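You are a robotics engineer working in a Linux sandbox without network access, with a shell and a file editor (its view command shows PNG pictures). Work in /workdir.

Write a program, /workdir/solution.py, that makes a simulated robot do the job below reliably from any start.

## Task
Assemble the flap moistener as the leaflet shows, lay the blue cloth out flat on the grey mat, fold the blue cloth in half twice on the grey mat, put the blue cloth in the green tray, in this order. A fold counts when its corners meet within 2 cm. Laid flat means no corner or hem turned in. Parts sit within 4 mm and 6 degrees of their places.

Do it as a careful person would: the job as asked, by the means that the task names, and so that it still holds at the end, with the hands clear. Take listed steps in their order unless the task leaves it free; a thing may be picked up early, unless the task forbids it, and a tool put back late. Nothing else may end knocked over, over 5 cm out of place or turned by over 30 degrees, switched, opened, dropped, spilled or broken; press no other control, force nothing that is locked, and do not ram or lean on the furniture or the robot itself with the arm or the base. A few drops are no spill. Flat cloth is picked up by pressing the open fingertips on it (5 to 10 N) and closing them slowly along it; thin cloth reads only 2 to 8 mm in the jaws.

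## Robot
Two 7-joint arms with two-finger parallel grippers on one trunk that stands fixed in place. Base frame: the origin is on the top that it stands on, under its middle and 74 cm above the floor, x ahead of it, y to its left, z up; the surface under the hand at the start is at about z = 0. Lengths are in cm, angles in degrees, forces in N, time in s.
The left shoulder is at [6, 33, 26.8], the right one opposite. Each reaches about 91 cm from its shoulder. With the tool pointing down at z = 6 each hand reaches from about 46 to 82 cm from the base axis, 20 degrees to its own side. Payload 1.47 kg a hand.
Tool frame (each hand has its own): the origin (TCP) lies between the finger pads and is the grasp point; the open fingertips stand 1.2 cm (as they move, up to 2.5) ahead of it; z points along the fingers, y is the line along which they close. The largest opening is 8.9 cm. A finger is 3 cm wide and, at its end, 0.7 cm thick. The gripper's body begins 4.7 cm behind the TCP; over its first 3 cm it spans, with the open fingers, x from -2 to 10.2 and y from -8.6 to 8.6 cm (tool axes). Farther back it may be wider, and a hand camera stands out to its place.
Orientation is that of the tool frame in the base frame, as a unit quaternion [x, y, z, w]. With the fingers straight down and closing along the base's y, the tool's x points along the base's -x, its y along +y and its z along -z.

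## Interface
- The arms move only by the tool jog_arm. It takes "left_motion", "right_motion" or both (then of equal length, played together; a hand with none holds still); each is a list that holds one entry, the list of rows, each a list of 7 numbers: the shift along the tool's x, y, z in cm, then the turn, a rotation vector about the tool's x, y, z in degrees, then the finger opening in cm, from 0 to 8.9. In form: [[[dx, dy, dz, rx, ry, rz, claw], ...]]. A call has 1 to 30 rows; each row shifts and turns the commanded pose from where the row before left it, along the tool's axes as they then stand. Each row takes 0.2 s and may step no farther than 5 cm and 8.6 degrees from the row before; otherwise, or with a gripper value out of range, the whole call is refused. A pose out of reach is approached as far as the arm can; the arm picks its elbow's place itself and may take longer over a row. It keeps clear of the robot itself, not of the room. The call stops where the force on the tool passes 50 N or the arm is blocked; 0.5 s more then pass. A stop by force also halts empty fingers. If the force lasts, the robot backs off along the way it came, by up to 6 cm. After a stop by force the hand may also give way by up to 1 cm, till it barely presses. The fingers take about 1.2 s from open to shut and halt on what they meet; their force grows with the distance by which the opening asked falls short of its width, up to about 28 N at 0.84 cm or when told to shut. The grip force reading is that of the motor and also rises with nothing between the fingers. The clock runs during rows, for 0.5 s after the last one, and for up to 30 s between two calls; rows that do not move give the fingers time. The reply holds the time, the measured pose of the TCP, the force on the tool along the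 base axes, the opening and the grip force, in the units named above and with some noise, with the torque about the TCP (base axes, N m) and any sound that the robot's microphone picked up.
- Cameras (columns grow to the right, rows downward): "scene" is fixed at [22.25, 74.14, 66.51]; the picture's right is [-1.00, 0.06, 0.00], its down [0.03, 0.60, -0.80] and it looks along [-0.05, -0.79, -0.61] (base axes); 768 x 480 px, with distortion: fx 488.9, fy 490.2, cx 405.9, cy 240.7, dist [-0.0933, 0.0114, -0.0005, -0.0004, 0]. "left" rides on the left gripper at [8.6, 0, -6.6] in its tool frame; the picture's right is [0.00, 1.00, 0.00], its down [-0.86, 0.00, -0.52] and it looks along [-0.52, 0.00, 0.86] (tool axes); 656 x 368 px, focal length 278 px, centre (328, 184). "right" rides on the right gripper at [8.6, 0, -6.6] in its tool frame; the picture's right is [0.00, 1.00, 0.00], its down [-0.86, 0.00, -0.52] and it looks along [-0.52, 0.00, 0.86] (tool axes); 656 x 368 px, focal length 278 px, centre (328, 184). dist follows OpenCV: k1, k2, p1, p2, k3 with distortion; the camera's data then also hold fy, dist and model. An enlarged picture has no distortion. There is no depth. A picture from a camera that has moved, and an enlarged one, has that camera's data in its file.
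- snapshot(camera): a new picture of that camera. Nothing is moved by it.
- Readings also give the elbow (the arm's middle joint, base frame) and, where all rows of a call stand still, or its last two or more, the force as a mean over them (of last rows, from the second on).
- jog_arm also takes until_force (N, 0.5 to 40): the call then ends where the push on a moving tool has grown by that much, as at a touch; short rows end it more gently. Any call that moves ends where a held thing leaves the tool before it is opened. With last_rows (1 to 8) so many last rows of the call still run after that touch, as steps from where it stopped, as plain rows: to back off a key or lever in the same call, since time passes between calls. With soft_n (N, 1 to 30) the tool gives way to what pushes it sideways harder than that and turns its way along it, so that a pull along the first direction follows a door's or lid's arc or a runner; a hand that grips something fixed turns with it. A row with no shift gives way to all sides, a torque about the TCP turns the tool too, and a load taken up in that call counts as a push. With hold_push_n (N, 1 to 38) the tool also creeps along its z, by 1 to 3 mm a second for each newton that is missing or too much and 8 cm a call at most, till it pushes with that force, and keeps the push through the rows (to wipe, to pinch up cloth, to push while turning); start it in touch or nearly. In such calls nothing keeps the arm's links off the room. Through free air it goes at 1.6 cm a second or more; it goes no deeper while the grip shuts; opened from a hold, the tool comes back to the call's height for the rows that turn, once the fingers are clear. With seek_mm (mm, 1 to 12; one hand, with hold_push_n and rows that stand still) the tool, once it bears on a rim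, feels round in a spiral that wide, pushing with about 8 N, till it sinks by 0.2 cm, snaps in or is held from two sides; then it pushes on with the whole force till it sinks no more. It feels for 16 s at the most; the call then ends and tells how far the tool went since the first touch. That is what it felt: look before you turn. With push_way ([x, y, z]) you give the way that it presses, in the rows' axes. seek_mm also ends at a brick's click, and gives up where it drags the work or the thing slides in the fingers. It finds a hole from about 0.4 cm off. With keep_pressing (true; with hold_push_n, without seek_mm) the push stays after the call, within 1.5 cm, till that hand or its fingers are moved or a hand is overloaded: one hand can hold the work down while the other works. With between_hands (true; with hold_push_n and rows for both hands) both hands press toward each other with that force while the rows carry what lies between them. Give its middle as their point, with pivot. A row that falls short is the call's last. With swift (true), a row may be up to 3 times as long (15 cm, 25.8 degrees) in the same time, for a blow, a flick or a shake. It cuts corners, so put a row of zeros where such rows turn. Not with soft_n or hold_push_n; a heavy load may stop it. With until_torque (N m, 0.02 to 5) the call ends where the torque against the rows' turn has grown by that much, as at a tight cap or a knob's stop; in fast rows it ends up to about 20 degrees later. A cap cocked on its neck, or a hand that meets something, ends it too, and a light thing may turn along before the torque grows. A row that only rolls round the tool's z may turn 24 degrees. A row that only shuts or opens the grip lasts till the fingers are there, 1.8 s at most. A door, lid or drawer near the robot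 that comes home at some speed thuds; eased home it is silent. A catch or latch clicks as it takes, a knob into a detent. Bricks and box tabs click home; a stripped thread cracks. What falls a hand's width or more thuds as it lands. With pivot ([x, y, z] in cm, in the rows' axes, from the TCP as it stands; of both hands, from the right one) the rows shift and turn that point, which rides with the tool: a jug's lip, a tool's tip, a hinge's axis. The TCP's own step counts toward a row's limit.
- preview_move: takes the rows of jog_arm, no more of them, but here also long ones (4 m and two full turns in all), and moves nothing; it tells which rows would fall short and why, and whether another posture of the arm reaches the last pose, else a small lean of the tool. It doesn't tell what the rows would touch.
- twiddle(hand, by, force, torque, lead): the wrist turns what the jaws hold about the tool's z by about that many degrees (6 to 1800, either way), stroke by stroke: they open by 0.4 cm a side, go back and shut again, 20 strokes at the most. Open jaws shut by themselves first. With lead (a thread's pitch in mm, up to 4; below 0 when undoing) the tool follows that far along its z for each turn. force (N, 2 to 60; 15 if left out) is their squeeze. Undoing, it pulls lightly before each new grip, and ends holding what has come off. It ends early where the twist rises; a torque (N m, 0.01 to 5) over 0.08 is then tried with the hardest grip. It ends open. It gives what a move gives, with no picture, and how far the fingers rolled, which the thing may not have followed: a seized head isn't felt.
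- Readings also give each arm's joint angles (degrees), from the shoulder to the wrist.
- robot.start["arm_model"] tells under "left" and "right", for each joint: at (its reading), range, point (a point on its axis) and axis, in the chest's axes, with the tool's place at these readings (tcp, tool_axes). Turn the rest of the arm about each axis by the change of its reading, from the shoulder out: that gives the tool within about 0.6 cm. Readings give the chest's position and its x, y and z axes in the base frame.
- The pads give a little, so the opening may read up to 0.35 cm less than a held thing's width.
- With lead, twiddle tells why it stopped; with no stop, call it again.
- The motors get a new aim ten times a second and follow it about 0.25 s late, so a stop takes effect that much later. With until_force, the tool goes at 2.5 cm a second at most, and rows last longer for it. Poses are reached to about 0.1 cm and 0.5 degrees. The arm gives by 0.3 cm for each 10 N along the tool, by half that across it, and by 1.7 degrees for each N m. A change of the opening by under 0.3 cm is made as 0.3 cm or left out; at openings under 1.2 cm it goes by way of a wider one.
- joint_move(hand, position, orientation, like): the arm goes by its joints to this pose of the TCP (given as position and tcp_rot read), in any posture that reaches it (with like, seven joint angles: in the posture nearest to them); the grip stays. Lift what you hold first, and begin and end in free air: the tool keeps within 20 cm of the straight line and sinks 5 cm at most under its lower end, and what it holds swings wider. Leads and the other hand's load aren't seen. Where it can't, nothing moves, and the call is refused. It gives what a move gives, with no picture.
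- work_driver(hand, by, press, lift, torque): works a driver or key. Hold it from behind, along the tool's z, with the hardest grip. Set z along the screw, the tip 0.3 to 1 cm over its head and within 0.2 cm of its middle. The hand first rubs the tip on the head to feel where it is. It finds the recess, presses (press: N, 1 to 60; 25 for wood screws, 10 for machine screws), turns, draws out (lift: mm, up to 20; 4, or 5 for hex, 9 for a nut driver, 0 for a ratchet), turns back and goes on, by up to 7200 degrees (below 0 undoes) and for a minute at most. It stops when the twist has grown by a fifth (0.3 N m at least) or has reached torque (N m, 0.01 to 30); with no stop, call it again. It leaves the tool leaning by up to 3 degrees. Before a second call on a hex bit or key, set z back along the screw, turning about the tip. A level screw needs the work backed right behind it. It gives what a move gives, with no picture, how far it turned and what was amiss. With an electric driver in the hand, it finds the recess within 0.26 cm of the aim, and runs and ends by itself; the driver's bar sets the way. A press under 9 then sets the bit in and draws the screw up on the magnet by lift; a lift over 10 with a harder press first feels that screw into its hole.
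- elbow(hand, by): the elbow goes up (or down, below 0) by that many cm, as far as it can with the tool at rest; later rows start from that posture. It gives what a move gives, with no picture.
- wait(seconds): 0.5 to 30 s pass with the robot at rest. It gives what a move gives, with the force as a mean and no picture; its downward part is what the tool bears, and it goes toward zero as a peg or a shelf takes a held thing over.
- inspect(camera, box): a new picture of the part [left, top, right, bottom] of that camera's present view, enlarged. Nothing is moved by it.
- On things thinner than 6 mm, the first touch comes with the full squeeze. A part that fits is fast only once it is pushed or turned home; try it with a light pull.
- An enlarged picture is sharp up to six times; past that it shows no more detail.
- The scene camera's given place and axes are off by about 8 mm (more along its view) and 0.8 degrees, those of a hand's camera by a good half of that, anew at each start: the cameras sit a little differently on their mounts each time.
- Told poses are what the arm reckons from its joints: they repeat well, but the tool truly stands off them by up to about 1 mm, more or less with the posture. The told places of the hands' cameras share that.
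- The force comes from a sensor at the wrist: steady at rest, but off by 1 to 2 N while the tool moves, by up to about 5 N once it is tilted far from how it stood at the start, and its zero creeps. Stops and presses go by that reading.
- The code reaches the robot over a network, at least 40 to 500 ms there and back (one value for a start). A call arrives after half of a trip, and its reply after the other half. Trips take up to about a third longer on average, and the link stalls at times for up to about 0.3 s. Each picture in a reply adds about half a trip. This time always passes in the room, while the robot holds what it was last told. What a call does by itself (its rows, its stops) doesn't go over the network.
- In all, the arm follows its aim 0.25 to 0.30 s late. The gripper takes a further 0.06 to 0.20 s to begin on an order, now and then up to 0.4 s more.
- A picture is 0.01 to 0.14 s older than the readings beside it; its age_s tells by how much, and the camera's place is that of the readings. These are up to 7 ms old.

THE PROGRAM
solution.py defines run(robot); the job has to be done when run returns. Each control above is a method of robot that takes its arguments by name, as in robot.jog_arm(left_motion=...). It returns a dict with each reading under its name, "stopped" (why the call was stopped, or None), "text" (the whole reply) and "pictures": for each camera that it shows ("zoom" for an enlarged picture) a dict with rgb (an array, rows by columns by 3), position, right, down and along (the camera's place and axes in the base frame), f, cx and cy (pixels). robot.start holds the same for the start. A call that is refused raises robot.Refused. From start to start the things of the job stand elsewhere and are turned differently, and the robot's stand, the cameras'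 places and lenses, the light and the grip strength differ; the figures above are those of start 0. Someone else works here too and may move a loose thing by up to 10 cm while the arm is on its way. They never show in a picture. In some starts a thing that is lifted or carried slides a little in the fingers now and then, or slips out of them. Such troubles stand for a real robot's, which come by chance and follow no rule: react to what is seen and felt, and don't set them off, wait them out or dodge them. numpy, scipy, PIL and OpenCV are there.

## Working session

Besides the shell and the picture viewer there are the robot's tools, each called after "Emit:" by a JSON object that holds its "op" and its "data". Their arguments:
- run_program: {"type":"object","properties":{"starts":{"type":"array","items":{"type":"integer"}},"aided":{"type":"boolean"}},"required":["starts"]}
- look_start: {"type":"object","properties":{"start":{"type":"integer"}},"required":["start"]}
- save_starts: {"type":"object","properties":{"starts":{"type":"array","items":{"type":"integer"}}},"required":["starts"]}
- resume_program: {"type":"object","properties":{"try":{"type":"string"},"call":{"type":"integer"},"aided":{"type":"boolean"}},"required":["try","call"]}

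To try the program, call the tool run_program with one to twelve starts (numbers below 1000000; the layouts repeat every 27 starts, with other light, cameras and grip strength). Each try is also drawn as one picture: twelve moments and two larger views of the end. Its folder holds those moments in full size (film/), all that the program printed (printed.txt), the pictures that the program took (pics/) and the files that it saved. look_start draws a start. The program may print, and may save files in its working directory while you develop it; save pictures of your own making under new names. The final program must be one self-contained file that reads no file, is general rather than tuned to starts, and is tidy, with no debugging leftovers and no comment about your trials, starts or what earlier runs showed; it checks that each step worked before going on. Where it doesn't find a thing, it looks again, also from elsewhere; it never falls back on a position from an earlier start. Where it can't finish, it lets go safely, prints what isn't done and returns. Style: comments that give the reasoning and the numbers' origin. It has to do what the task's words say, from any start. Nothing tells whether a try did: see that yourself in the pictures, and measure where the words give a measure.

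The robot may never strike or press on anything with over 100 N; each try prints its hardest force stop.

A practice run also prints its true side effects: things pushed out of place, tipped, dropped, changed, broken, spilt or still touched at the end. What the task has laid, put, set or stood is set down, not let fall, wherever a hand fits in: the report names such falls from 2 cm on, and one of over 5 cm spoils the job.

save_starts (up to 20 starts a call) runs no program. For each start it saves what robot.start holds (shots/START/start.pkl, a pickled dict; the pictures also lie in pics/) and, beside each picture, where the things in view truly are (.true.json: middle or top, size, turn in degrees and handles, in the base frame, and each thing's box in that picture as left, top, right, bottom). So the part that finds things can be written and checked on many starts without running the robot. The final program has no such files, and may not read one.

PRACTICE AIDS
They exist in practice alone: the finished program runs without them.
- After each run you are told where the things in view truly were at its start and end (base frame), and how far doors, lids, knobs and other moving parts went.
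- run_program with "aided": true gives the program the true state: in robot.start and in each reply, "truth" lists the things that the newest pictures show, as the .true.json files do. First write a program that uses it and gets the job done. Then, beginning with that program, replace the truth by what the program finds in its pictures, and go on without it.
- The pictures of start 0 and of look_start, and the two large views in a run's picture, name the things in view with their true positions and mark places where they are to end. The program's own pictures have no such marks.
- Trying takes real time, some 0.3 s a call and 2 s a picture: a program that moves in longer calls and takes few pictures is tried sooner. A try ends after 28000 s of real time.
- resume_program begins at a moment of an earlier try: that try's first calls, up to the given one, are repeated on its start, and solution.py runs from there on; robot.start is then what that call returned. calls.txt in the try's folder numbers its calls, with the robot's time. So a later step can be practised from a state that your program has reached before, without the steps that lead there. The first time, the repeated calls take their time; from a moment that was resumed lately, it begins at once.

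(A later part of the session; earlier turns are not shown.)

```bash
cd /workdir; cat src/b_arm.py src/c_robot.py src/g_pair.py
```

```text
# ---------------------------------------------------------------------------------------------
# The arms: kinematics, clearance and paths
# ---------------------------------------------------------------------------------------------

FULL_OPEN = 8.9
CAMERA_AT = np.array([8.6, 0.0, -6.6])     # the hand's camera in tool axes, from the data sheet
CAMERA_LEAN = 31.2                         # it looks this far across the tool's z

# Capsules (link, from, to, radius) round the right arm stretched upward, from the foot of its
# first axis, fitted to its outline in the scene camera. The left arm is its mirror image.
LINK_SHAPES = [
    (0, (0, 0, 2), (0, 0, 16), 5.4), (1, (0, 0, 16), (0, 0, 27), 5.0),
    (2, (0, 0, 27), (0, 6.5, 27), 4.8), (2, (0, 6.5, 27), (0, 6.5, 37), 4.6),
    (2, (0, 6.5, 37), (0, 0, 41), 4.6), (3, (0, 0, 41), (0, 0, 50), 4.6),
    (3, (0, 0, 50), (5, 0, 56), 4.6), (4, (5, 0, 56), (5, -8, 56), 4.6),
    (4, (5, -8, 56), (-2.5, -7, 65), 4.4), (4, (-2.5, -7, 65), (-2.5, 0, 68), 4.4),
    (5, (-2.5, 0, 68), (-2.5, 0, 76), 4.2), (5, (-2.5, 0, 76), (-2.5, -6, 84), 3.2),
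    (5, (-2.5, -6, 84), (-2.5, -6, 90), 3.4), (6, (-2.5, -2, 90), (-2.5, 2, 90), 4.2),
    (6, (-2.5, 0, 90), (-10, 0, 90), 4.2), (6, (-10, 0, 90), (-10, 0, 101), 4.2)]
# The camera mast between the arms: its foot, its bracket and its pole, measured likewise.
MAST_SHAPES = [((0, 0, 0), (0, 0, 6), 6.0), ((-8, 0, 11.5), (3.5, 0, 11.5), 3.8),
               ((-1, 0, 14), (-18, 0, 80), 2.6)]


def beads(a, b, radius):
    """A capsule as a row of spheres (x, y, z, radius)."""
    count = int(np.ceil(dist(a, b) / radius)) + 1
    return np.c_[np.linspace(a, b, count), np.full(count, radius)]


def gap(a, b):
    """The least distance between two sets of spheres."""
    return float((cdist(a[:, :3], b[:, :3]) - a[:, 3:] - b[:, 3]).min())


MAST = np.vstack([beads(*shape) for shape in MAST_SHAPES])


def tip_lead(opening):
    """How far the fingertips stand ahead of the TCP.

    The fingers ride on 5.5 cm links: 1.2 cm when open, 2.5 cm at most, as touching the top
    confirms.
    """
    return 5.5 * np.sqrt(1 - ((opening - 1.807) / 11) ** 2) - 3.004


@functools.lru_cache(maxsize=64)
def hand_shape(opening):
    """Spheres round the gripper in tool axes: the fingers, and the rest with the camera.

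    Measured with the other hand's camera: a pad is 4 cm long, a backing doubles its thickness
    from 0.9 cm behind the tip on, and then the links bow outward.
    """
    tip, half = tip_lead(opening), opening / 2
    fingers = [(x, s * (half + 0.36), tip - back, 0.38) for s in (-1, 1)
               for x in (-1.15, 0, 1.15) for back in (0.38, 2.0, 3.6)]
    fingers += [(0, s * (half + 0.7), tip - back, 0.75) for s in (-1, 1) for back in (1.5, 3.0)]
    rest = [(0, s * y, z, r) for s in (-1, 1) for y, z, r in (
        (half + 1.0, tip - 5.0, 1.1), (half + 2.7, tip - 6.2, 1.0),
        (4.1 + 0.38 * opening, -4.4 - 0.28 * opening, 1.2), (3, -6.9, 2.4), (2, -9.5, 3.8))]
    rest += [(0, 0, -6.9, 2.4), (0, 0, -13, 4.0), (-4.5, 0, -10, 2.6), (8.4, 0, -6.9, 2.2),
             (5.5, 0, -9.5, 1.6)]
    return np.array(fingers), np.array(rest)


def finger_outlines(opening):
    """The corners of the pads, backings and links of both fingers, in tool axes."""
    tip, half = tip_lead(opening), opening / 2
    pieces = ((1.6, ((-0.1, -0.1), (0.85, -0.1), (-0.1, 4.2), (0.85, 4.2))),
              (0.95, ((0.5, 0.8), (1.55, 0.8), (0.5, 4.2), (1.55, 4.2))),
              (1.6, ((0.1, 3.9), (2.0, 3.9), (4.8, 6.3), (-1.0, 6.3))))
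    return [np.array([(x, side * (half + out), tip - back) for x in (-width, width)
                      for out, back in profile]) for side in (-1, 1) for width, profile in pieces]


class Arm:
    """One arm's model and its present state."""

    def __init__(self, name, start):
        self.name = name
        model, chest = start["arm_model"][name], np.array(start["chest position"])
        self.limits = np.array(model["range"])
        # Refer the told model to the posture with all joints at zero.
        self.points = np.array(model["point"]) + chest
        self.axes = np.array([unit(a) for a in model["axis"]])
        self.tcp = np.array(model["tcp"]) + chest
        self.tool = Rotation.from_matrix(np.array(model["tool_axes"]).T).as_matrix()
        self.tcp, self.tool, self.points, self.axes, _ = self.chain(-np.array(model["at"]))
        self.base = self.points[0, :2]
        self.mirror = np.sign(self.axes[0, 2])
        foot, flip = at(self.base, 0), np.array([1, self.mirror, 1])
        shapes = [(link, beads(foot + flip * a, foot + flip * b, r))
                  for link, a, b, r in LINK_SHAPES]
        self.link_of = np.concatenate([np.full(len(s), link) for link, s in shapes])
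        self.shape = np.vstack([s for _, s in shapes])
        self.mount = np.zeros(6)
        self.busy = False
        self.halts = []          # poses that it could not get to, or past
        self.read(start)
        self.aim_p, self.aim_r, self.claw = self.p, self.r, FULL_OPEN
        picture = start["pictures"][name]
        self.focal, self.frame = picture["f"], np.array(np.shape(picture["rgb"])[1::-1])

    def read(self, reply):
        name = self.name
        self.p = np.array(reply[name + "_position"])
        self.r = Rotation.from_quat(reply[name + "_tcp_rot"]).as_matrix()
        self.q = np.array(reply[name + "_joint angles"])
        self.force = np.array(reply[name + "_wrist_force"])
        self.opening = reply[name + "_opening"]

    def tips(self):
        return self.p + self.r[:, 2] * tip_lead(self.opening)

    def frame_round(self, points):
        """The box of the camera's picture, in its own proportions, that holds these points."""
        local = ((points - self.p) @ self.r - CAMERA_AT) @ turn((0, 1, 0), -CAMERA_LEAN)
        pixels = np.c_[local[:, 1], -local[:, 0]] / local[:, 2:] * self.focal + self.frame / 2
        low, high = np.clip(pixels.min(axis=0) - 12, 0, None), pixels.max(axis=0) + 12
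        size = self.frame * np.clip(((high - low) / self.frame).max(), 0.4, 1)
        corner = np.clip((low + high - size) / 2, 0, self.frame - size)
        return [int(v) for v in (*corner, *(corner + size))]

    def chain(self, q):
        """The tool's pose, the joints' points and axes, and each link's motion from zero."""
        r, t, points, axes, links = np.eye(3), np.zeros(3), [], [], []
        for point, axis, angle in zip(self.points, self.axes, q):
            links.append((r, t))
            points.append(r @ point + t)
            axes.append(r @ axis)
            r = r @ turn(axis, angle)
            t = points[-1] - r @ point
        return r @ self.tcp + t, r @ self.tool, np.array(points), np.array(axes), links

    def follow(self, p, r, q):
        """Joint angles near q for this pose, with joint 3 (the elbow's swing) kept; or None."""
        q, free = np.array(q, float), [0, 1, 3, 4, 5, 6]
        for _ in range(16):
            now_p, now_r, points, axes, _ = self.chain(q)
            skew = r @ now_r.T - now_r @ r.T
            miss = np.array([*(p - now_p) / 30, skew[2, 1] / 2, skew[0, 2] / 2, skew[1, 0] / 2])
            if np.abs(miss).max() < 2e-3:
                inside = (q > self.limits[:, 0] + 3) & (q < self.limits[:, 1] - 1.5)
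                # The arm is stretched straight with joint 4 at 23 degrees.
                return q if inside.all() and q[3] > 38 else None
            jac = np.vstack([np.cross(axes, now_p - points).T / 30, axes.T])[:, free]
            step = jac.T @ np.linalg.solve(jac @ jac.T + 1e-3 * np.eye(6), miss)
            q[free] += np.degrees(step * min(1, 0.5 / np.abs(step).max()))
        return None

    def posture(self, p, r, swing=0.0):
        """The elbow-up posture for this pose, or None. Joint 7 is 0 with the camera outward."""
        wrist = p - 24.7 * r[:, 2]
        outward = heading(wrist[:2] - self.base)
        q = [self.mirror * outward - swing, 0, swing, 110, 0, 70,
             np.clip(self.mirror * wrap(outward - side_of(r)), -165, 165)]
        return self.follow(np.asarray(p, float), r, q)

    def spheres(self, q, opening):
        """The links, the gripper's body and the fingers as spheres in the base frame."""
        p, r, _, _, links = self.chain(q)
        arm = self.shape.copy()
        for index, (link_r, link_t) in enumerate(links):
            own = self.link_of == index
            arm[own, :3] = arm[own, :3] @ link_r.T + link_t
        fingers, body = map(np.copy, hand_shape(float(opening)))
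        for part in (fingers, body):
            part[:, :3] = part[:, :3] @ r.T + p
        return arm, body, fingers


GUARD_MARGINS = np.array([2.0, 1.4, 1.4, 0, 0, 0, 0, 0])      # by link; found with preview_move


class Rig:
    """Both arms, with what is known of the things round them."""

    def __init__(self, robot):
        self.robot = robot
        self.arms = {name: Arm(name, robot.start) for name in HANDS}
        self.obstacles = {}

    def other(self, arm):
        return self.arms["left" if arm.name == "right" else "right"]

    # ---- clearance ----

    def clearance(self, arm, q, opening, skip=(), other=None, load=None):
        """The least gap of the arm in posture q to the room, the mast, itself and `other`.

        `other` holds the other arm's spheres and `load` those of a held thing, in tool axes.
        Gaps to the robot count 1 cm less, as its own guard keeps about that margin.
        """
        if q is None:
            return -99.0
        links, body, fingers = arm.spheres(q, opening)
        hand = np.vstack([body, fingers])
        if load is not None or arm.halts:
            p, r = arm.chain(q)[:2]
        if load is not None:
            hand = np.vstack([hand, np.c_[load[:, :3] @ r.T + p, load[:, 3]]])
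        moving = np.vstack([links[arm.link_of >= 2], hand])
        least = min(gap(moving, MAST), gap(hand, links[arm.link_of <= 3]),
                    gap(links[arm.link_of == 6], links[arm.link_of <= 2]) + 1.0) - 1.0
        if other is not None:
            least = min(least, gap(moving, other) - 1.0)
        least = min(least, float((body[:, 2] - body[:, 3]).min()) + 1.0)
        # One halt may be chance. After two, plans keep 5 cm or 30 degrees away from the pose.
        if sum(dist(p, there) < 5 and np.trace(r.T @ axes) > 2.7
               for there, axes in arm.halts[-10:]) > 1:
            least = min(least, 0.0)
        for name, thing in self.obstacles.items():
            if name not in skip:
                least = min(least, float((thing.distance(moving[:, :3]) - moving[:, 3]).min()))
        return least

    def free(self, points, skip=()):
        """How far something that lay on these points would be from things, robot and the top's edge."""
        feet = np.vstack([MAST[:1]] + [arm.shape[:1] for arm in self.arms.values()])
        edge = WALL_FROM_MAT + EDGE_FROM_MAT - self.obstacles["wall"].distance(points).max()
        return min(gap(np.c_[points, np.zeros(len(points))], feet), edge,
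                   *(thing.distance(points).min() for name, thing in self.obstacles.items()
                     if name not in skip))

    def bulk(self, arm, q=None, opening=None):
        """All of an arm's spheres, as it stands or in posture q, for the other arm to keep off.

        The guard stops an arm sooner before the other's shoulder and base (links 2, 1 and 0).
        """
        links, body, fingers = arm.spheres(arm.q if q is None else q,
                                           arm.claw if opening is None else opening)
        links[:, 3] += GUARD_MARGINS[arm.link_of]
        return np.vstack([links, body, fingers])

    def trunk(self, arm):
        """The part of bulk() that stays where it is in any posture."""
        return (arm.shape + np.outer(GUARD_MARGINS[arm.link_of], (0, 0, 0, 1)))[arm.link_of <= 1]

    def best_posture(self, arm, p, r, opening, skip=(), other=None, enough=2.5):
        """(clearance, posture) for a pose; the elbow swings aside only where that gains room."""
        best = (-99.0, None)
        for swing in (0, 30, -30, 55, -55):
            q = arm.posture(p, r, swing)
            room = self.clearance(arm, q, opening, skip, other)
            room = min(room, enough) - abs(swing) / 40 if swing else room
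            if room > best[0]:
                best = (room, q)
            if best[0] >= enough - abs(swing) / 40 or (q is None and dist(p[:2], arm.base) > 30):
                break
        return best

    # ---- calls ----

    def take(self, reply):
        for arm in self.arms.values():
            arm.read(reply)
        return reply

    def jog(self, paths, **options):
        """Lead one or both hands through {arm: [(position, axes, opening), ...]}.

        Returns why the robot stopped, or None; raises Trouble where an arm fell short.
        """
        count = max(len(path) for path in paths.values())
        for first in range(0, count, 30):
            motions = {}
            for arm, path in paths.items():
                rows = []
                for index in range(first, min(first + 30, count)):
                    p, r, claw = path[min(index, len(path) - 1)]
                    rows.append([*(arm.aim_r.T @ (p - arm.aim_p)).tolist(),
                                 *rotvec(arm.aim_r.T @ r).tolist(), float(claw)])
                    arm.aim_p, arm.aim_r, arm.claw = p, r, claw
                motions[arm.name + "_motion"] = [rows]
            try:
                reply = self.take(self.robot.jog_arm(**motions, **options))
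            except self.robot.Refused as refusal:
                for arm in paths:
                    arm.aim_p, arm.aim_r = arm.p, arm.r
                raise Trouble(f"a move was refused: {refusal}") from None
            short = "out of reach" in reply["text"]
            astray = [arm for arm in paths if dist(arm.aim_p, arm.p) > 0.7]
            for arm in paths:
                if short or arm in astray or reply["stopped"] or "hold_push_n" in options:
                    arm.aim_p, arm.aim_r = arm.p, arm.r
            if reply["stopped"]:
                return reply["stopped"]
            if short and astray:
                astray[0].halts += [(astray[0].p, astray[0].r), paths[astray[0]][-1][:2]]
                raise Trouble(f"the {astray[0].name} arm cannot reach its aim")
        return None

    @staticmethod
    def line(start, end, step=4.0, count=None):
        """Poses along the straight way between two (position, axes, opening)."""
        (p0, r0, c0), (p1, r1, c1) = start, end
        swing = rotvec(r0.T @ r1)
        count = count or int(max(1, np.ceil(dist(p0, p1) / step),
                                 np.ceil(np.linalg.norm(swing) / 8.0)))
        return [(p0 + (np.asarray(p1) - p0) * s, r0 @ from_rotvec(swing * s), c0 + (c1 - c0) * s)
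                for s in np.arange(1, count + 1) / count]

    def move(self, arm, p=None, r=None, claw=None, step=4.0, **options):
        """Go straight to a pose; what is left out stays as it is."""
< truncated lines 306-385 >
...fall[-1]):
                if min(arm.chain(q)[0][2] for q in across) < min(height - 1.0, 14):
                    continue
                spare = min(upright, min(map(room, across)) - max(min(at_start, at_goal), 1.0))
                if spare > best[0]:
                    best = (spare, rise[1:] + across + fall[-2::-1])
                if spare >= 0:
                    return best[1]
        return best[1]

    def crossings(self, arm, q0, q1):
        """Ways between two postures: direct, then bowed outward round the mast or the base."""
        middle = (q0 + q1) / 2
        p, r = arm.chain(middle)[:2]
        p[2] = max(p[2], min(arm.chain(q)[0][2] for q in (q0, q1)))
        out = at(unit(p[:2] - arm.base), 0)
        for shift in (0 * out, 6 * out, -6 * out, 12 * out, np.array([12.0, 0, 0])):
            via = arm.follow(p + shift, r, middle)
            if via is not None:
                yield self.sweep(arm, q0, via) + self.sweep(arm, via, q1)

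    def fixed_bulk(self, arm):
        """The spheres of an arm that others must go round: an idle arm makes way but its base."""
        return self.bulk(arm) if arm.busy else self.trunk(arm)

    def make_way(self, arm, spheres, always=False):
        """Swing an idle arm aside, unless it is well clear of these spheres already."""
        def aside(q, enough):
            """The shoulder cannot get far, but its bulge can be turned away."""
            _, shoulder, rest = np.split(self.bulk(arm, q), np.searchsorted(arm.link_of, (2, 3)))
            return min(gap(rest, spheres), enough) + 5 * min(gap(shoulder[1:], spheres) - 3.0, 0)

        if arm.busy or (aside(arm.q, 8) == 8 and not always):
            return
        other, parks = self.bulk(self.other(arm)), []
        for bearing, radius in itertools.product(range(-135, 136, 15), (30, 40)):
            pose = at(arm.base + radius * way(bearing), 36), hand_down(bearing)
            q = arm.posture(*pose)
            if self.clearance(arm, q, FULL_OPEN, (), self.trunk(self.other(arm))) > 3:
                parks.append((aside(q, 12) - np.abs(q - arm.q)[:4].max() / 30, q, pose))
        for _, q, pose in sorted(parks, key=lambda park: -park[0])[:8]:
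            postures = self.route(arm, q, arm.opening, other)
            if postures is not None:
                return self.drive(arm, postures, (*pose, arm.claw))
        raise Trouble(f"the {arm.name} arm cannot make way")

    def regroup(self):
        """After trouble: lift both hands and park them well apart, to begin afresh from there."""
        for arm in self.arms.values():
            arm.busy = False
            self.withdraw(arm)
        waiting = sorted(self.arms.values(), key=lambda arm: -dist(arm.p[:2], arm.base))
        for arm in waiting * 2:
            with contextlib.suppress(Trouble):
                if arm in waiting:
                    self.make_way(arm, self.bulk(self.other(arm)), always=True)
                    waiting.remove(arm)

    def travel(self, arm, p, r, claw=None, skip=(), load=None, also_clear=None):
        """Take the hand to a pose anywhere, round the known obstacles and the other arm."""
        claw = arm.claw if claw is None else claw
        p, widest, other = np.asarray(p, float), max(claw, arm.opening), self.other(arm)
        goal = self.best_posture(arm, p, r, claw, skip, self.fixed_bulk(other))[1]
        postures = None if goal is None else self.route(
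            arm, goal, widest, self.fixed_bulk(other), skip, load)
        if postures is not None and not other.busy:
            swept = [self.bulk(arm, q, widest) for q in postures[::-2]]
            self.make_way(other, np.vstack(swept + ([] if also_clear is None else [also_clear])))
            postures = self.route(arm, goal, widest, self.bulk(other), skip, load)
        if postures is None:
            arm.halts.append((p, r))
            raise Trouble(f"the {arm.name} arm has no free way to {np.round(p)}")
        self.drive(arm, postures, (p, r, claw))

    def drive(self, arm, postures, end):
        path = [(*arm.chain(q)[:2], end[2]) for q in postures[:-1]] + [end]
        path = [pose for a, b in zip([(arm.aim_p, arm.aim_r, end[2])] + path, path)
                for pose in self.line(a, b, 4.8)]
        stopped = self.jog({arm: path})
        if stopped:
            raise Trouble(stopped)
        # The robot picks the elbow's place itself; bring it back where it has wandered.
        if abs(arm.q[2] - postures[-1][2]) > 22 and arm.p[2] > 12 and not arm.busy:
            with contextlib.suppress(Trouble):
                self.repose(arm, postures[-1])

    def withdraw(self, arm, height=12.0):
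        """Take a hand up and out of a tight place, by short steps toward more room."""
        other = self.bulk(self.other(arm))
        steps = [3 * UP] + [at(way(angle) * 3, rise) for rise in (3, 0) for angle in range(0, 360, 45)]

        def room(p):
            return min(self.clearance(arm, arm.follow(p, arm.r, arm.q), arm.claw, (), other), 2.0)

        for _ in range(10):
            if arm.p[2] > height and room(arm.p) > 1:
                return
            step = max(steps, key=lambda step: room(arm.p + step) + step[2] / 5)
            try:
                self.move(arm, arm.p + step, arm.r, until_force=8)
            except Trouble:
                steps = [other_step for other_step in steps if other_step is not step]

    # ---- looking ----

    def look(self, arm, points=None):
        """A view from this hand's camera; enlarged to these points, if any are given."""
        if points is None:
            picture = self.robot.snapshot(camera=arm.name)["pictures"][arm.name]
        else:
            box = arm.frame_round(points)
            picture = self.robot.inspect(camera=arm.name, box=box)["pictures"]["zoom"]
        own, other = arm.spheres(arm.q, arm.opening)[0][arm.link_of <= 4], self.other(arm)
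        view = View(picture, arm, np.vstack([MAST, own, *other.spheres(other.q, other.opening)]))
        if "leaflet" in self.obstacles:
            hide_leaflet(view, self.obstacles["leaflet"])
        return view

    def look_down(self, points, distance, enlarge=False, not_from=None):
        """Take an idle hand to where its camera shows these points well, and return its view."""
        middle, options = np.mean(points, axis=0), []
        for arm in [arm for arm in self.arms.values() if not arm.busy]:
            other = self.fixed_bulk(self.other(arm))
            for side, tilt in itertools.product(range(0, 360, 30), (0, 12, 24)):
                # The fingers fill the foot of the picture, so the points go 7 degrees higher up.
                r = hand_down(side, CAMERA_LEAN - 7 - tilt)
                eye = middle - distance * (r @ turn((0, 1, 0), 7 - CAMERA_LEAN))[:, 2]
                p = eye - r @ CAMERA_AT
                q = arm.posture(p, r)
                room = self.clearance(arm, q, FULL_OPEN, (), other)
                if room < 1.5 or (not_from is not None and dist(eye, not_from) < distance / 4):
                    continue
                sight = np.vstack([beads(eye + (x - eye) * 0.3, x + UP * 2, 1.5) for x in points])
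                robot = np.vstack([MAST, other, self.bulk(arm, q)[:np.sum(arm.link_of <= 4)]])
                score = (min(room, 3) + min(gap(sight, robot), 0) - tilt / 20
                         - np.abs(q - arm.q).max() / 80 - max(abs(q[6]) - 110, 0) / 30)
                options.append((score, arm, p, r, sight))
        for _, arm, p, r, sight in sorted(options, key=lambda option: -option[0])[:4]:
            try:
                self.travel(arm, p, r, FULL_OPEN, also_clear=sight)
                return self.look(arm, points if enlarge else None)
            except Trouble:
                continue
        raise Trouble(f"no hand gets a view of {np.round(middle)}")


# ---------------------------------------------------------------------------------------------
# Fitting the arms to ways of the fingertips
# ---------------------------------------------------------------------------------------------

LEANS = [np.zeros(2)] + [size * way(angle) for size in (14, 28) for angle in range(0, 360, 45)]
LEAST_ROOM = 0.3         # no pose with less clearance is used
NO_WAY = (-99.0, None)


def tip_pose(tip, side, opening, lean=(0.0, 0.0)):
    """(position, axes, opening) with the fingertips at `tip` and the wrist leaning by `lean`.

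    The height is that of their lowest edge: a pad is 3 cm wide and 0.7 cm thick.
    """
    r = from_rotvec([-lean[1], lean[0], 0.0]) @ hand_down(side)
    rise = 1.5 * abs(r[2, 0]) + (opening / 2 + 0.7) * abs(r[2, 1])
    return np.asarray(tip, float) + UP * rise - r[:, 2] * tip_lead(opening), r, opening


class Spot:
    """Where a hand's fingertips are to be, with the heading of its camera and its opening."""

    def __init__(self, xy, z, side, opening=0.0, lean=(0.0, 0.0), stiff=False):
        self.tip, self.side, self.opening, self.lean = at(xy, z), side, opening, np.array(lean)
        self.key, self.stiff = tuple(np.round(np.r_[self.tip, side % 360, opening, lean], 1)), stiff

    def leans(self):
        """The further leans that it allows. On the top, both fingertips have to touch, so there
        the hand may only rock along the pads."""
        if self.stiff:
            return LEANS[:1]
        return LEANS if self.tip[2] > 0 else [rock * way(self.side) for rock in (0, 10, -10, 20, -20)]

    def cost(self, lean):
        """Leaning does most harm where the cloth is taken up or laid down."""
        return np.linalg.norm(lean) / np.interp(self.tip[2], (0, 2.5, 8), (15, 20, 50))

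    def pose(self, lean):
        """A pad that leans touches the top with its edge, so that edge goes to the place."""
        shift = at(unit(lean), 0) * -0.8 * (self.tip[2] <= 0)
        return tip_pose(self.tip + shift, self.side, self.opening, self.lean + lean)


class Planner:
    """Fits one or two arms to a row of stations {arm: Spot}, leaning the hands only if need be."""

    def __init__(self, rig):
        self.rig, self.known, self.state = rig, {}, 0.0

    def refresh(self):
        """Forget what is known if the tray has been moved or an arm has halted since."""
        state = np.r_[self.rig.obstacles["tray"].centre, [len(a.halts) for a in self.rig.arms.values()]]
        if np.abs(state - self.state).max() > 0.8:
            self.known, self.state = {}, state

    def option(self, arm, spot, lean):
        """(clearance, pose, posture, spheres) of one arm, were the other out of its way."""
        key = (arm.name, spot.key, *np.round(lean))
            rig, pose = self.rig, spot.pose(lean)
            q = arm.posture(pose[0], pose[1])
            room = rig.clearance(arm, q, spot.opening, (), rig.trunk(rig.other(arm)))
            self.known[key] = (room, pose, q, None if q is None else rig.bulk(arm, q, spot.opening))

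    def fit(self, arm, spot, floor, other=None):
        """(score, pose, posture, spheres) of the least leaning option that has room."""
        best = (-99.0, None, None, None)
        for lean in spot.leans():
            if max(best[0], floor) >= 2.0 - spot.cost(lean):
                break
            room, pose, q, bulk = self.option(arm, spot, lean)
            if room > LEAST_ROOM and other is not None:
                room = min(room, gap(bulk, other) - 1.0)
            if room > LEAST_ROOM:
                score = min(room, 2.0) - spot.cost(lean) - max(abs(q[6]) - 125, 0) / 30
                best = max(best, (score, pose, q, bulk), key=lambda fit: fit[0])
        return best

    def plan(self, stations, floor=-1.0):
        """(score, poses): the least clearance, less a little for leaning; NO_WAY under `floor`."""
        least, poses, before = 2.0, [], {}
        for station in stations:
            fits = {arm: self.fit(arm, spot, floor) for arm, spot in station.items()}
            if min(fit[0] for fit in fits.values()) < floor:
                return NO_WAY
            if len(fits) == 2 and gap(*(fit[3] for fit in fits.values())) < 3:
                for arm in list(fits) * 2:
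                    others = fits[self.rig.other(arm)][3]
                    fits[arm] = max(self.fit(arm, station[arm], floor, others),
                                    (-98.0, *fits[arm][1:]), key=lambda fit: fit[0])
            least = min(least, *(fit[0] for fit in fits.values()))
            # The wrist cannot roll through its stop between two stations.
            if least < floor or any(abs(fits[arm][2][6] - before[arm][2][6]) > 130 for arm in before):
                return NO_WAY
            before = fits
            poses.append({arm: fit[1] for arm, fit in fits.items()})
        return least, poses

    def passable(self, poses):
        """Whether the arms keep clear on the straight ways between these stations too."""
        rig = self.rig
        for start, end in zip(poses, poses[1:]):
            count = max(len(rig.line(start[arm], end[arm])) for arm in start) // 2 + 1
            ways = {arm: rig.line(start[arm], end[arm], count=count)[:-1] for arm in start}
            for index in range(count - 1):
                qs = {arm: arm.posture(*ways[arm][index][:2]) for arm in start}
                if any(q is None for q in qs.values()):
                    return False
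                for arm, q in qs.items():
                    other = rig.other(arm)
                    spheres = rig.bulk(other, qs[other], 0) if other in qs else rig.trunk(other)
                    if rig.clearance(arm, q, ways[arm][index][2], (), spheres) < 0:
                        return False
        return True

    def one_hand(self, ways, floor=-1.5):
        """(arm, poses, index) for the best of these (cost, spots) with either hand, or None."""
        best = (floor, None)
        for index, (cost, spots) in enumerate(ways):
            for arm in self.rig.arms.values():
                score, poses = self.plan([{arm: spot} for spot in spots], best[0] + cost)
                if poses is not None and score - cost > best[0] and self.passable(poses):
                    best = (score - cost, (arm, poses, index))
        return best[1]

    def approach(self, poses):
        """Bring the hands to the first of these stations, and an idle arm out of their way."""
        rig, hovers = self.rig, poses[0]
        for arm in hovers if len(hovers) == 1 else ():
            rig.make_way(rig.other(arm), np.vstack(
                [rig.bulk(arm, arm.posture(*pose[arm][:2])) for pose in poses]))
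        for order in itertools.permutations(hovers):
            try:
                for arm in order:
                    rig.travel(arm, *hovers[arm])
                    arm.busy = True
                return
            except Trouble as trouble:
                last = trouble
                for arm in hovers:
                    arm.busy = False
        raise last
```

```bash
cd /workdir; sed -n 128,222p src/c_robot.py; cat src/a_head.py src/m_run.py
```

```text
                                 np.ceil(np.linalg.norm(swing) / 8.0)))
        return [(p0 + (np.asarray(p1) - p0) * s, r0 @ from_rotvec(swing * s), c0 + (c1 - c0) * s)
                for s in np.arange(1, count + 1) / count]

    def move(self, arm, p=None, r=None, claw=None, step=4.0, **options):
        """Go straight to a pose; what is left out stays as it is."""
        claw = arm.claw if claw is None else claw
        end = (arm.aim_p if p is None else np.asarray(p, float),
               arm.aim_r if r is None else r, claw)
        return self.jog({arm: self.line((arm.aim_p, arm.aim_r, claw), end, step)}, **options)

    def move_both(self, stations, step=3.0, **options):
        """Lead hands in step through stations, each {arm: (position, axes, opening)}."""
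        now = {arm: (arm.aim_p, arm.aim_r, arm.claw) for arm in stations[0]}
        paths = {arm: [] for arm in now}
        for station in stations:
            count = max(len(self.line(now[arm], station[arm], step)) for arm in now)
            for arm in now:
                paths[arm] += self.line(now[arm], station[arm], count=count)
            now = station
        return self.jog(paths, **options)

    def settle(self, arm, p, r, within=0.03):
        """Trim the pose until the joints report it: a plain move may end 1 mm and 0.5 deg off."""
        for _ in range(3):
            if dist(arm.p, p) < within and np.linalg.norm(rotvec(arm.r.T @ r)) < 0.3:
                break
            arm.aim_p, arm.aim_r = arm.p, arm.r
            self.move(arm, p, r)

    def repose(self, arm, q):
        """Bring the arm into posture q by its joints."""
        p, r = arm.chain(q)[:2]
        try:
            self.take(self.robot.joint_move(
                hand=arm.name, position=p.tolist(), like=q.tolist(),
                orientation=Rotation.from_matrix(r).as_quat().tolist()))
        except self.robot.Refused as refusal:
            raise Trouble(f"the {arm.name} arm cannot change its posture: {refusal}") from None
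        arm.aim_p, arm.aim_r = (p, r) if dist(p, arm.p) < 0.5 else (arm.p, arm.r)

    # ---- ways through the room ----

    def sweep(self, arm, q0, q1):
        """Postures from q0 to q1, so close together that each is one row from the last."""
        count = 1
        while True:
            qs = np.linspace(q0, q1, count + 1)
            poses = [arm.chain(q)[:2] for q in qs]
            worst = max(max(dist(a[0], b[0]) / 4.2, np.linalg.norm(rotvec(a[1].T @ b[1])) / 7.8)
                        for a, b in zip(poses, poses[1:]))
            if worst <= 1:
                return list(qs[1:])
            count = max(count + 1, int(count * worst))

    def climb(self, arm, q, height, drift):
        """Postures that take the tool up to this height, or None.

        Close to the robot it also drifts forward, out from under the shoulders.
        """
        p, r = arm.chain(q)[:2]
        top, qs = at(p[:2] + (drift * (p[0] < 22), 0), max(height, p[2])), [q]
        if dist(p, top) > 0.2:
            for point in np.linspace(p, top, int(np.ceil(dist(p, top) / 4)) + 1)[1:]:
                qs.append(arm.follow(point, r, qs[-1]))
                if qs[-1] is None:
                    return None
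        return qs

    def route(self, arm, goal, opening, other, skip=(), load=None):
        """Postures of the lowest safe way, up, across by the joints and down; or None."""
        def room(q):
            return self.clearance(arm, q, opening, skip, other, load)

        start = arm.follow(arm.aim_p, arm.aim_r, arm.q)
        start = arm.q if start is None else start
        # Close to its ends the way may be as tight as they are.
        at_start, at_goal = min(room(start) - 0.5, 2.0), min(room(goal) - 0.5, 2.0)
        low = min(arm.p[2], arm.chain(goal)[0][2])
        best, heights = (-1.2, None), [h for h in (7, 9, 11, 14, 18, 24, 31, 38, 45) if h > low + 1]
        for drift, height in itertools.product((0, 12), [low] + heights):
            rise, fall = (self.climb(arm, q, height, drift) for q in (start, goal))
            if rise is None or fall is None:
                continue
            upright = min(min(map(room, rise)) - at_start, min(map(room, fall)) - at_goal)
            for across in self.crossings(arm, rise[-1], fall[-1]):
                if min(arm.chain(q)[0][2] for q in across) < min(height - 1.0, 14):
                    continue
                spare = min(upright, min(map(room, across)) - max(min(at_start, at_goal), 1.0))
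                if spare > best[0]:
                    best = (spare, rise[1:] + across + fall[-2::-1])
                if spare >= 0:
                    return best[1]
        return best[1]

"""Assemble the flap moistener, lay the blue cloth flat, fold it twice and put it in the tray.

Lengths are in cm, angles in degrees and forces in N, all in the robot's base frame.
"""
import contextlib
import functools
import itertools
import math

import cv2
import numpy as np
from scipy import ndimage, optimize
from scipy.spatial.distance import cdist
from scipy.spatial.transform import Rotation

UP = np.array([0.0, 0.0, 1.0])
HANDS = ("left", "right")


class Trouble(Exception):
    """A step did not go as planned; the caller looks again and tries anew, or gives up."""


# ---------------------------------------------------------------------------------------------
# Small geometry
# ---------------------------------------------------------------------------------------------

def unit(v):
    v = np.asarray(v, float)
    return v / max(np.linalg.norm(v), 1e-9)


def dist(a, b):
    return float(np.linalg.norm(np.asarray(a, float) - np.asarray(b, float)))


def wrap(angle, period=360.0):
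    return (angle + period / 2) % period - period / 2


def heading(v):
    return float(np.degrees(np.arctan2(v[1], v[0])))


def way(angle):
    """The level unit vector with this heading."""
    return np.array([np.cos(np.radians(angle)), np.sin(np.radians(angle))])


def at(xy, z):
    return np.array([xy[0], xy[1], z], float)


def turn(axis, angle):
    """The matrix of a turn about a unit axis."""
    x, y, z = map(float, axis)
    s, c = math.sin(math.radians(angle)), math.cos(math.radians(angle))
    d = 1 - c
    return np.array([[d * x * x + c, d * x * y - s * z, d * x * z + s * y],
                     [d * x * y + s * z, d * y * y + c, d * y * z - s * x],
                     [d * x * z - s * y, d * y * z + s * x, d * z * z + c]])


def rotvec(matrix):
    return Rotation.from_matrix(matrix).as_rotvec(degrees=True)


def from_rotvec(vector):
    return turn(unit(vector), np.linalg.norm(vector))


def hand_down(side, pitch=0.0, roll=0.0):
    """Tool axes with the fingers down and the hand's camera standing out toward heading `side`.

    A positive pitch swings the fingertips toward the camera's side, a positive roll swings
    them toward the tool's -y.
    """
    flip = np.diag([1.0, -1.0, -1.0])
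    return turn(UP, side) @ flip @ turn((0, 1, 0), pitch) @ turn((1, 0, 0), roll)


def side_of(r):
    """The heading toward which the camera of a hand with these axes stands out."""
    return heading(r[:2, 0] + np.array([-r[1, 1], r[0, 1]]))


class Box:
    """An upright box that the arms keep away from."""

    def __init__(self, xy, yaw, length, width, top, bottom=0.0):
        self.centre = at(xy, (top + bottom) / 2)
        self.axes = turn(UP, yaw)
        self.half = np.array([length, width, top - bottom]) / 2

    def distance(self, points):
        d = np.abs((points - self.centre) @ self.axes) - self.half
        return np.linalg.norm(np.maximum(d, 0), axis=1) + np.minimum(d.max(axis=1), 0)

    def corners(self):
        signs = np.array(list(itertools.product((-1, 1), repeat=3)))
        return self.centre + (signs * self.half) @ self.axes.T


class Wall:
    """The half space beyond an upright plane."""

    def __init__(self, xy, normal):
        self.xy, self.normal = np.asarray(xy, float), unit(normal)

    def distance(self, points):
        return (self.xy - points[:, :2]) @ self.normal


class Tray(Box):
    """A box of which only the rim stands in the way."""

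    def inside(self, points):
        """How far these points lie within its rim, seen from above."""
        local = (points[:, :2] - self.centre[:2]) @ self.axes[:2, :2]
        return (self.half[:2] - np.abs(local)).min(axis=1)

    def distance(self, points):
        return np.maximum(super().distance(points), self.inside(points))


class Board(Box):
    """A box whose front (its own -y side) leans back from the foot: the leaflet on its stand."""

    LEAN = 29.6      # measured on the leaflet's print

    def distance(self, points):
        local = (points - self.centre) @ self.axes + self.half
        front = local[:, 2] * np.sin(np.radians(self.LEAN)) - local[:, 1] * np.cos(
            np.radians(self.LEAN))
        return np.maximum(super().distance(points), front)




# ---------------------------------------------------------------------------------------------
# The job
# ---------------------------------------------------------------------------------------------

def find_heap(rig, mat, views):
    """The box round the crumpled cloth, as the survey shows it or else as closer views do."""
    for bearing in range(0, 360, 90):
        heap = patch(views, navy, 0.9, 3.3, 70)
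        if heap is not None:
            return heap
        views = views + [rig.look_down(Box(mat[:2] + 15 * way(bearing), 0, 20, 20, 0).corners()[::2], 50)]
    raise Trouble("the cloth is not to be seen")


def hands_clear(rig):
    """Set down whatever is still held, and lift both hands well off the things."""
    for arm in rig.arms.values():
        if arm.busy:
            with contextlib.suppress(Trouble):
                rig.move(arm, at(arm.aim_p, min(arm.aim_p[2], 3)), step=0.5, until_force=4)
            rig.jog({arm: [(arm.aim_p, arm.aim_r, min(arm.opening + 2, FULL_OPEN))]})
        arm.busy = False
        rig.withdraw(arm, 15.0)


def run(robot):
    rig = Rig(robot)
    undone = ["assemble the flap moistener", "lay the cloth flat, fold it and put it in the tray"]
    try:
        mat, views = survey(rig)
        find_tray(rig, views)
        assembly = Assembly(rig, mat, views)
        rig.obstacles["cloth"] = find_heap(rig, mat, views)
        assembly.build()
        undone.pop(0)
        Folder(rig, mat, rig.obstacles.pop("cloth").centre).put_away()
        undone.pop(0)
    except (Trouble, robot.Refused) as trouble:
        print(f"Giving up: {trouble}.")
    hands_clear(rig)
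    print("Not done: " + "; ".join(undone) + "." if undone else "Done.")
```

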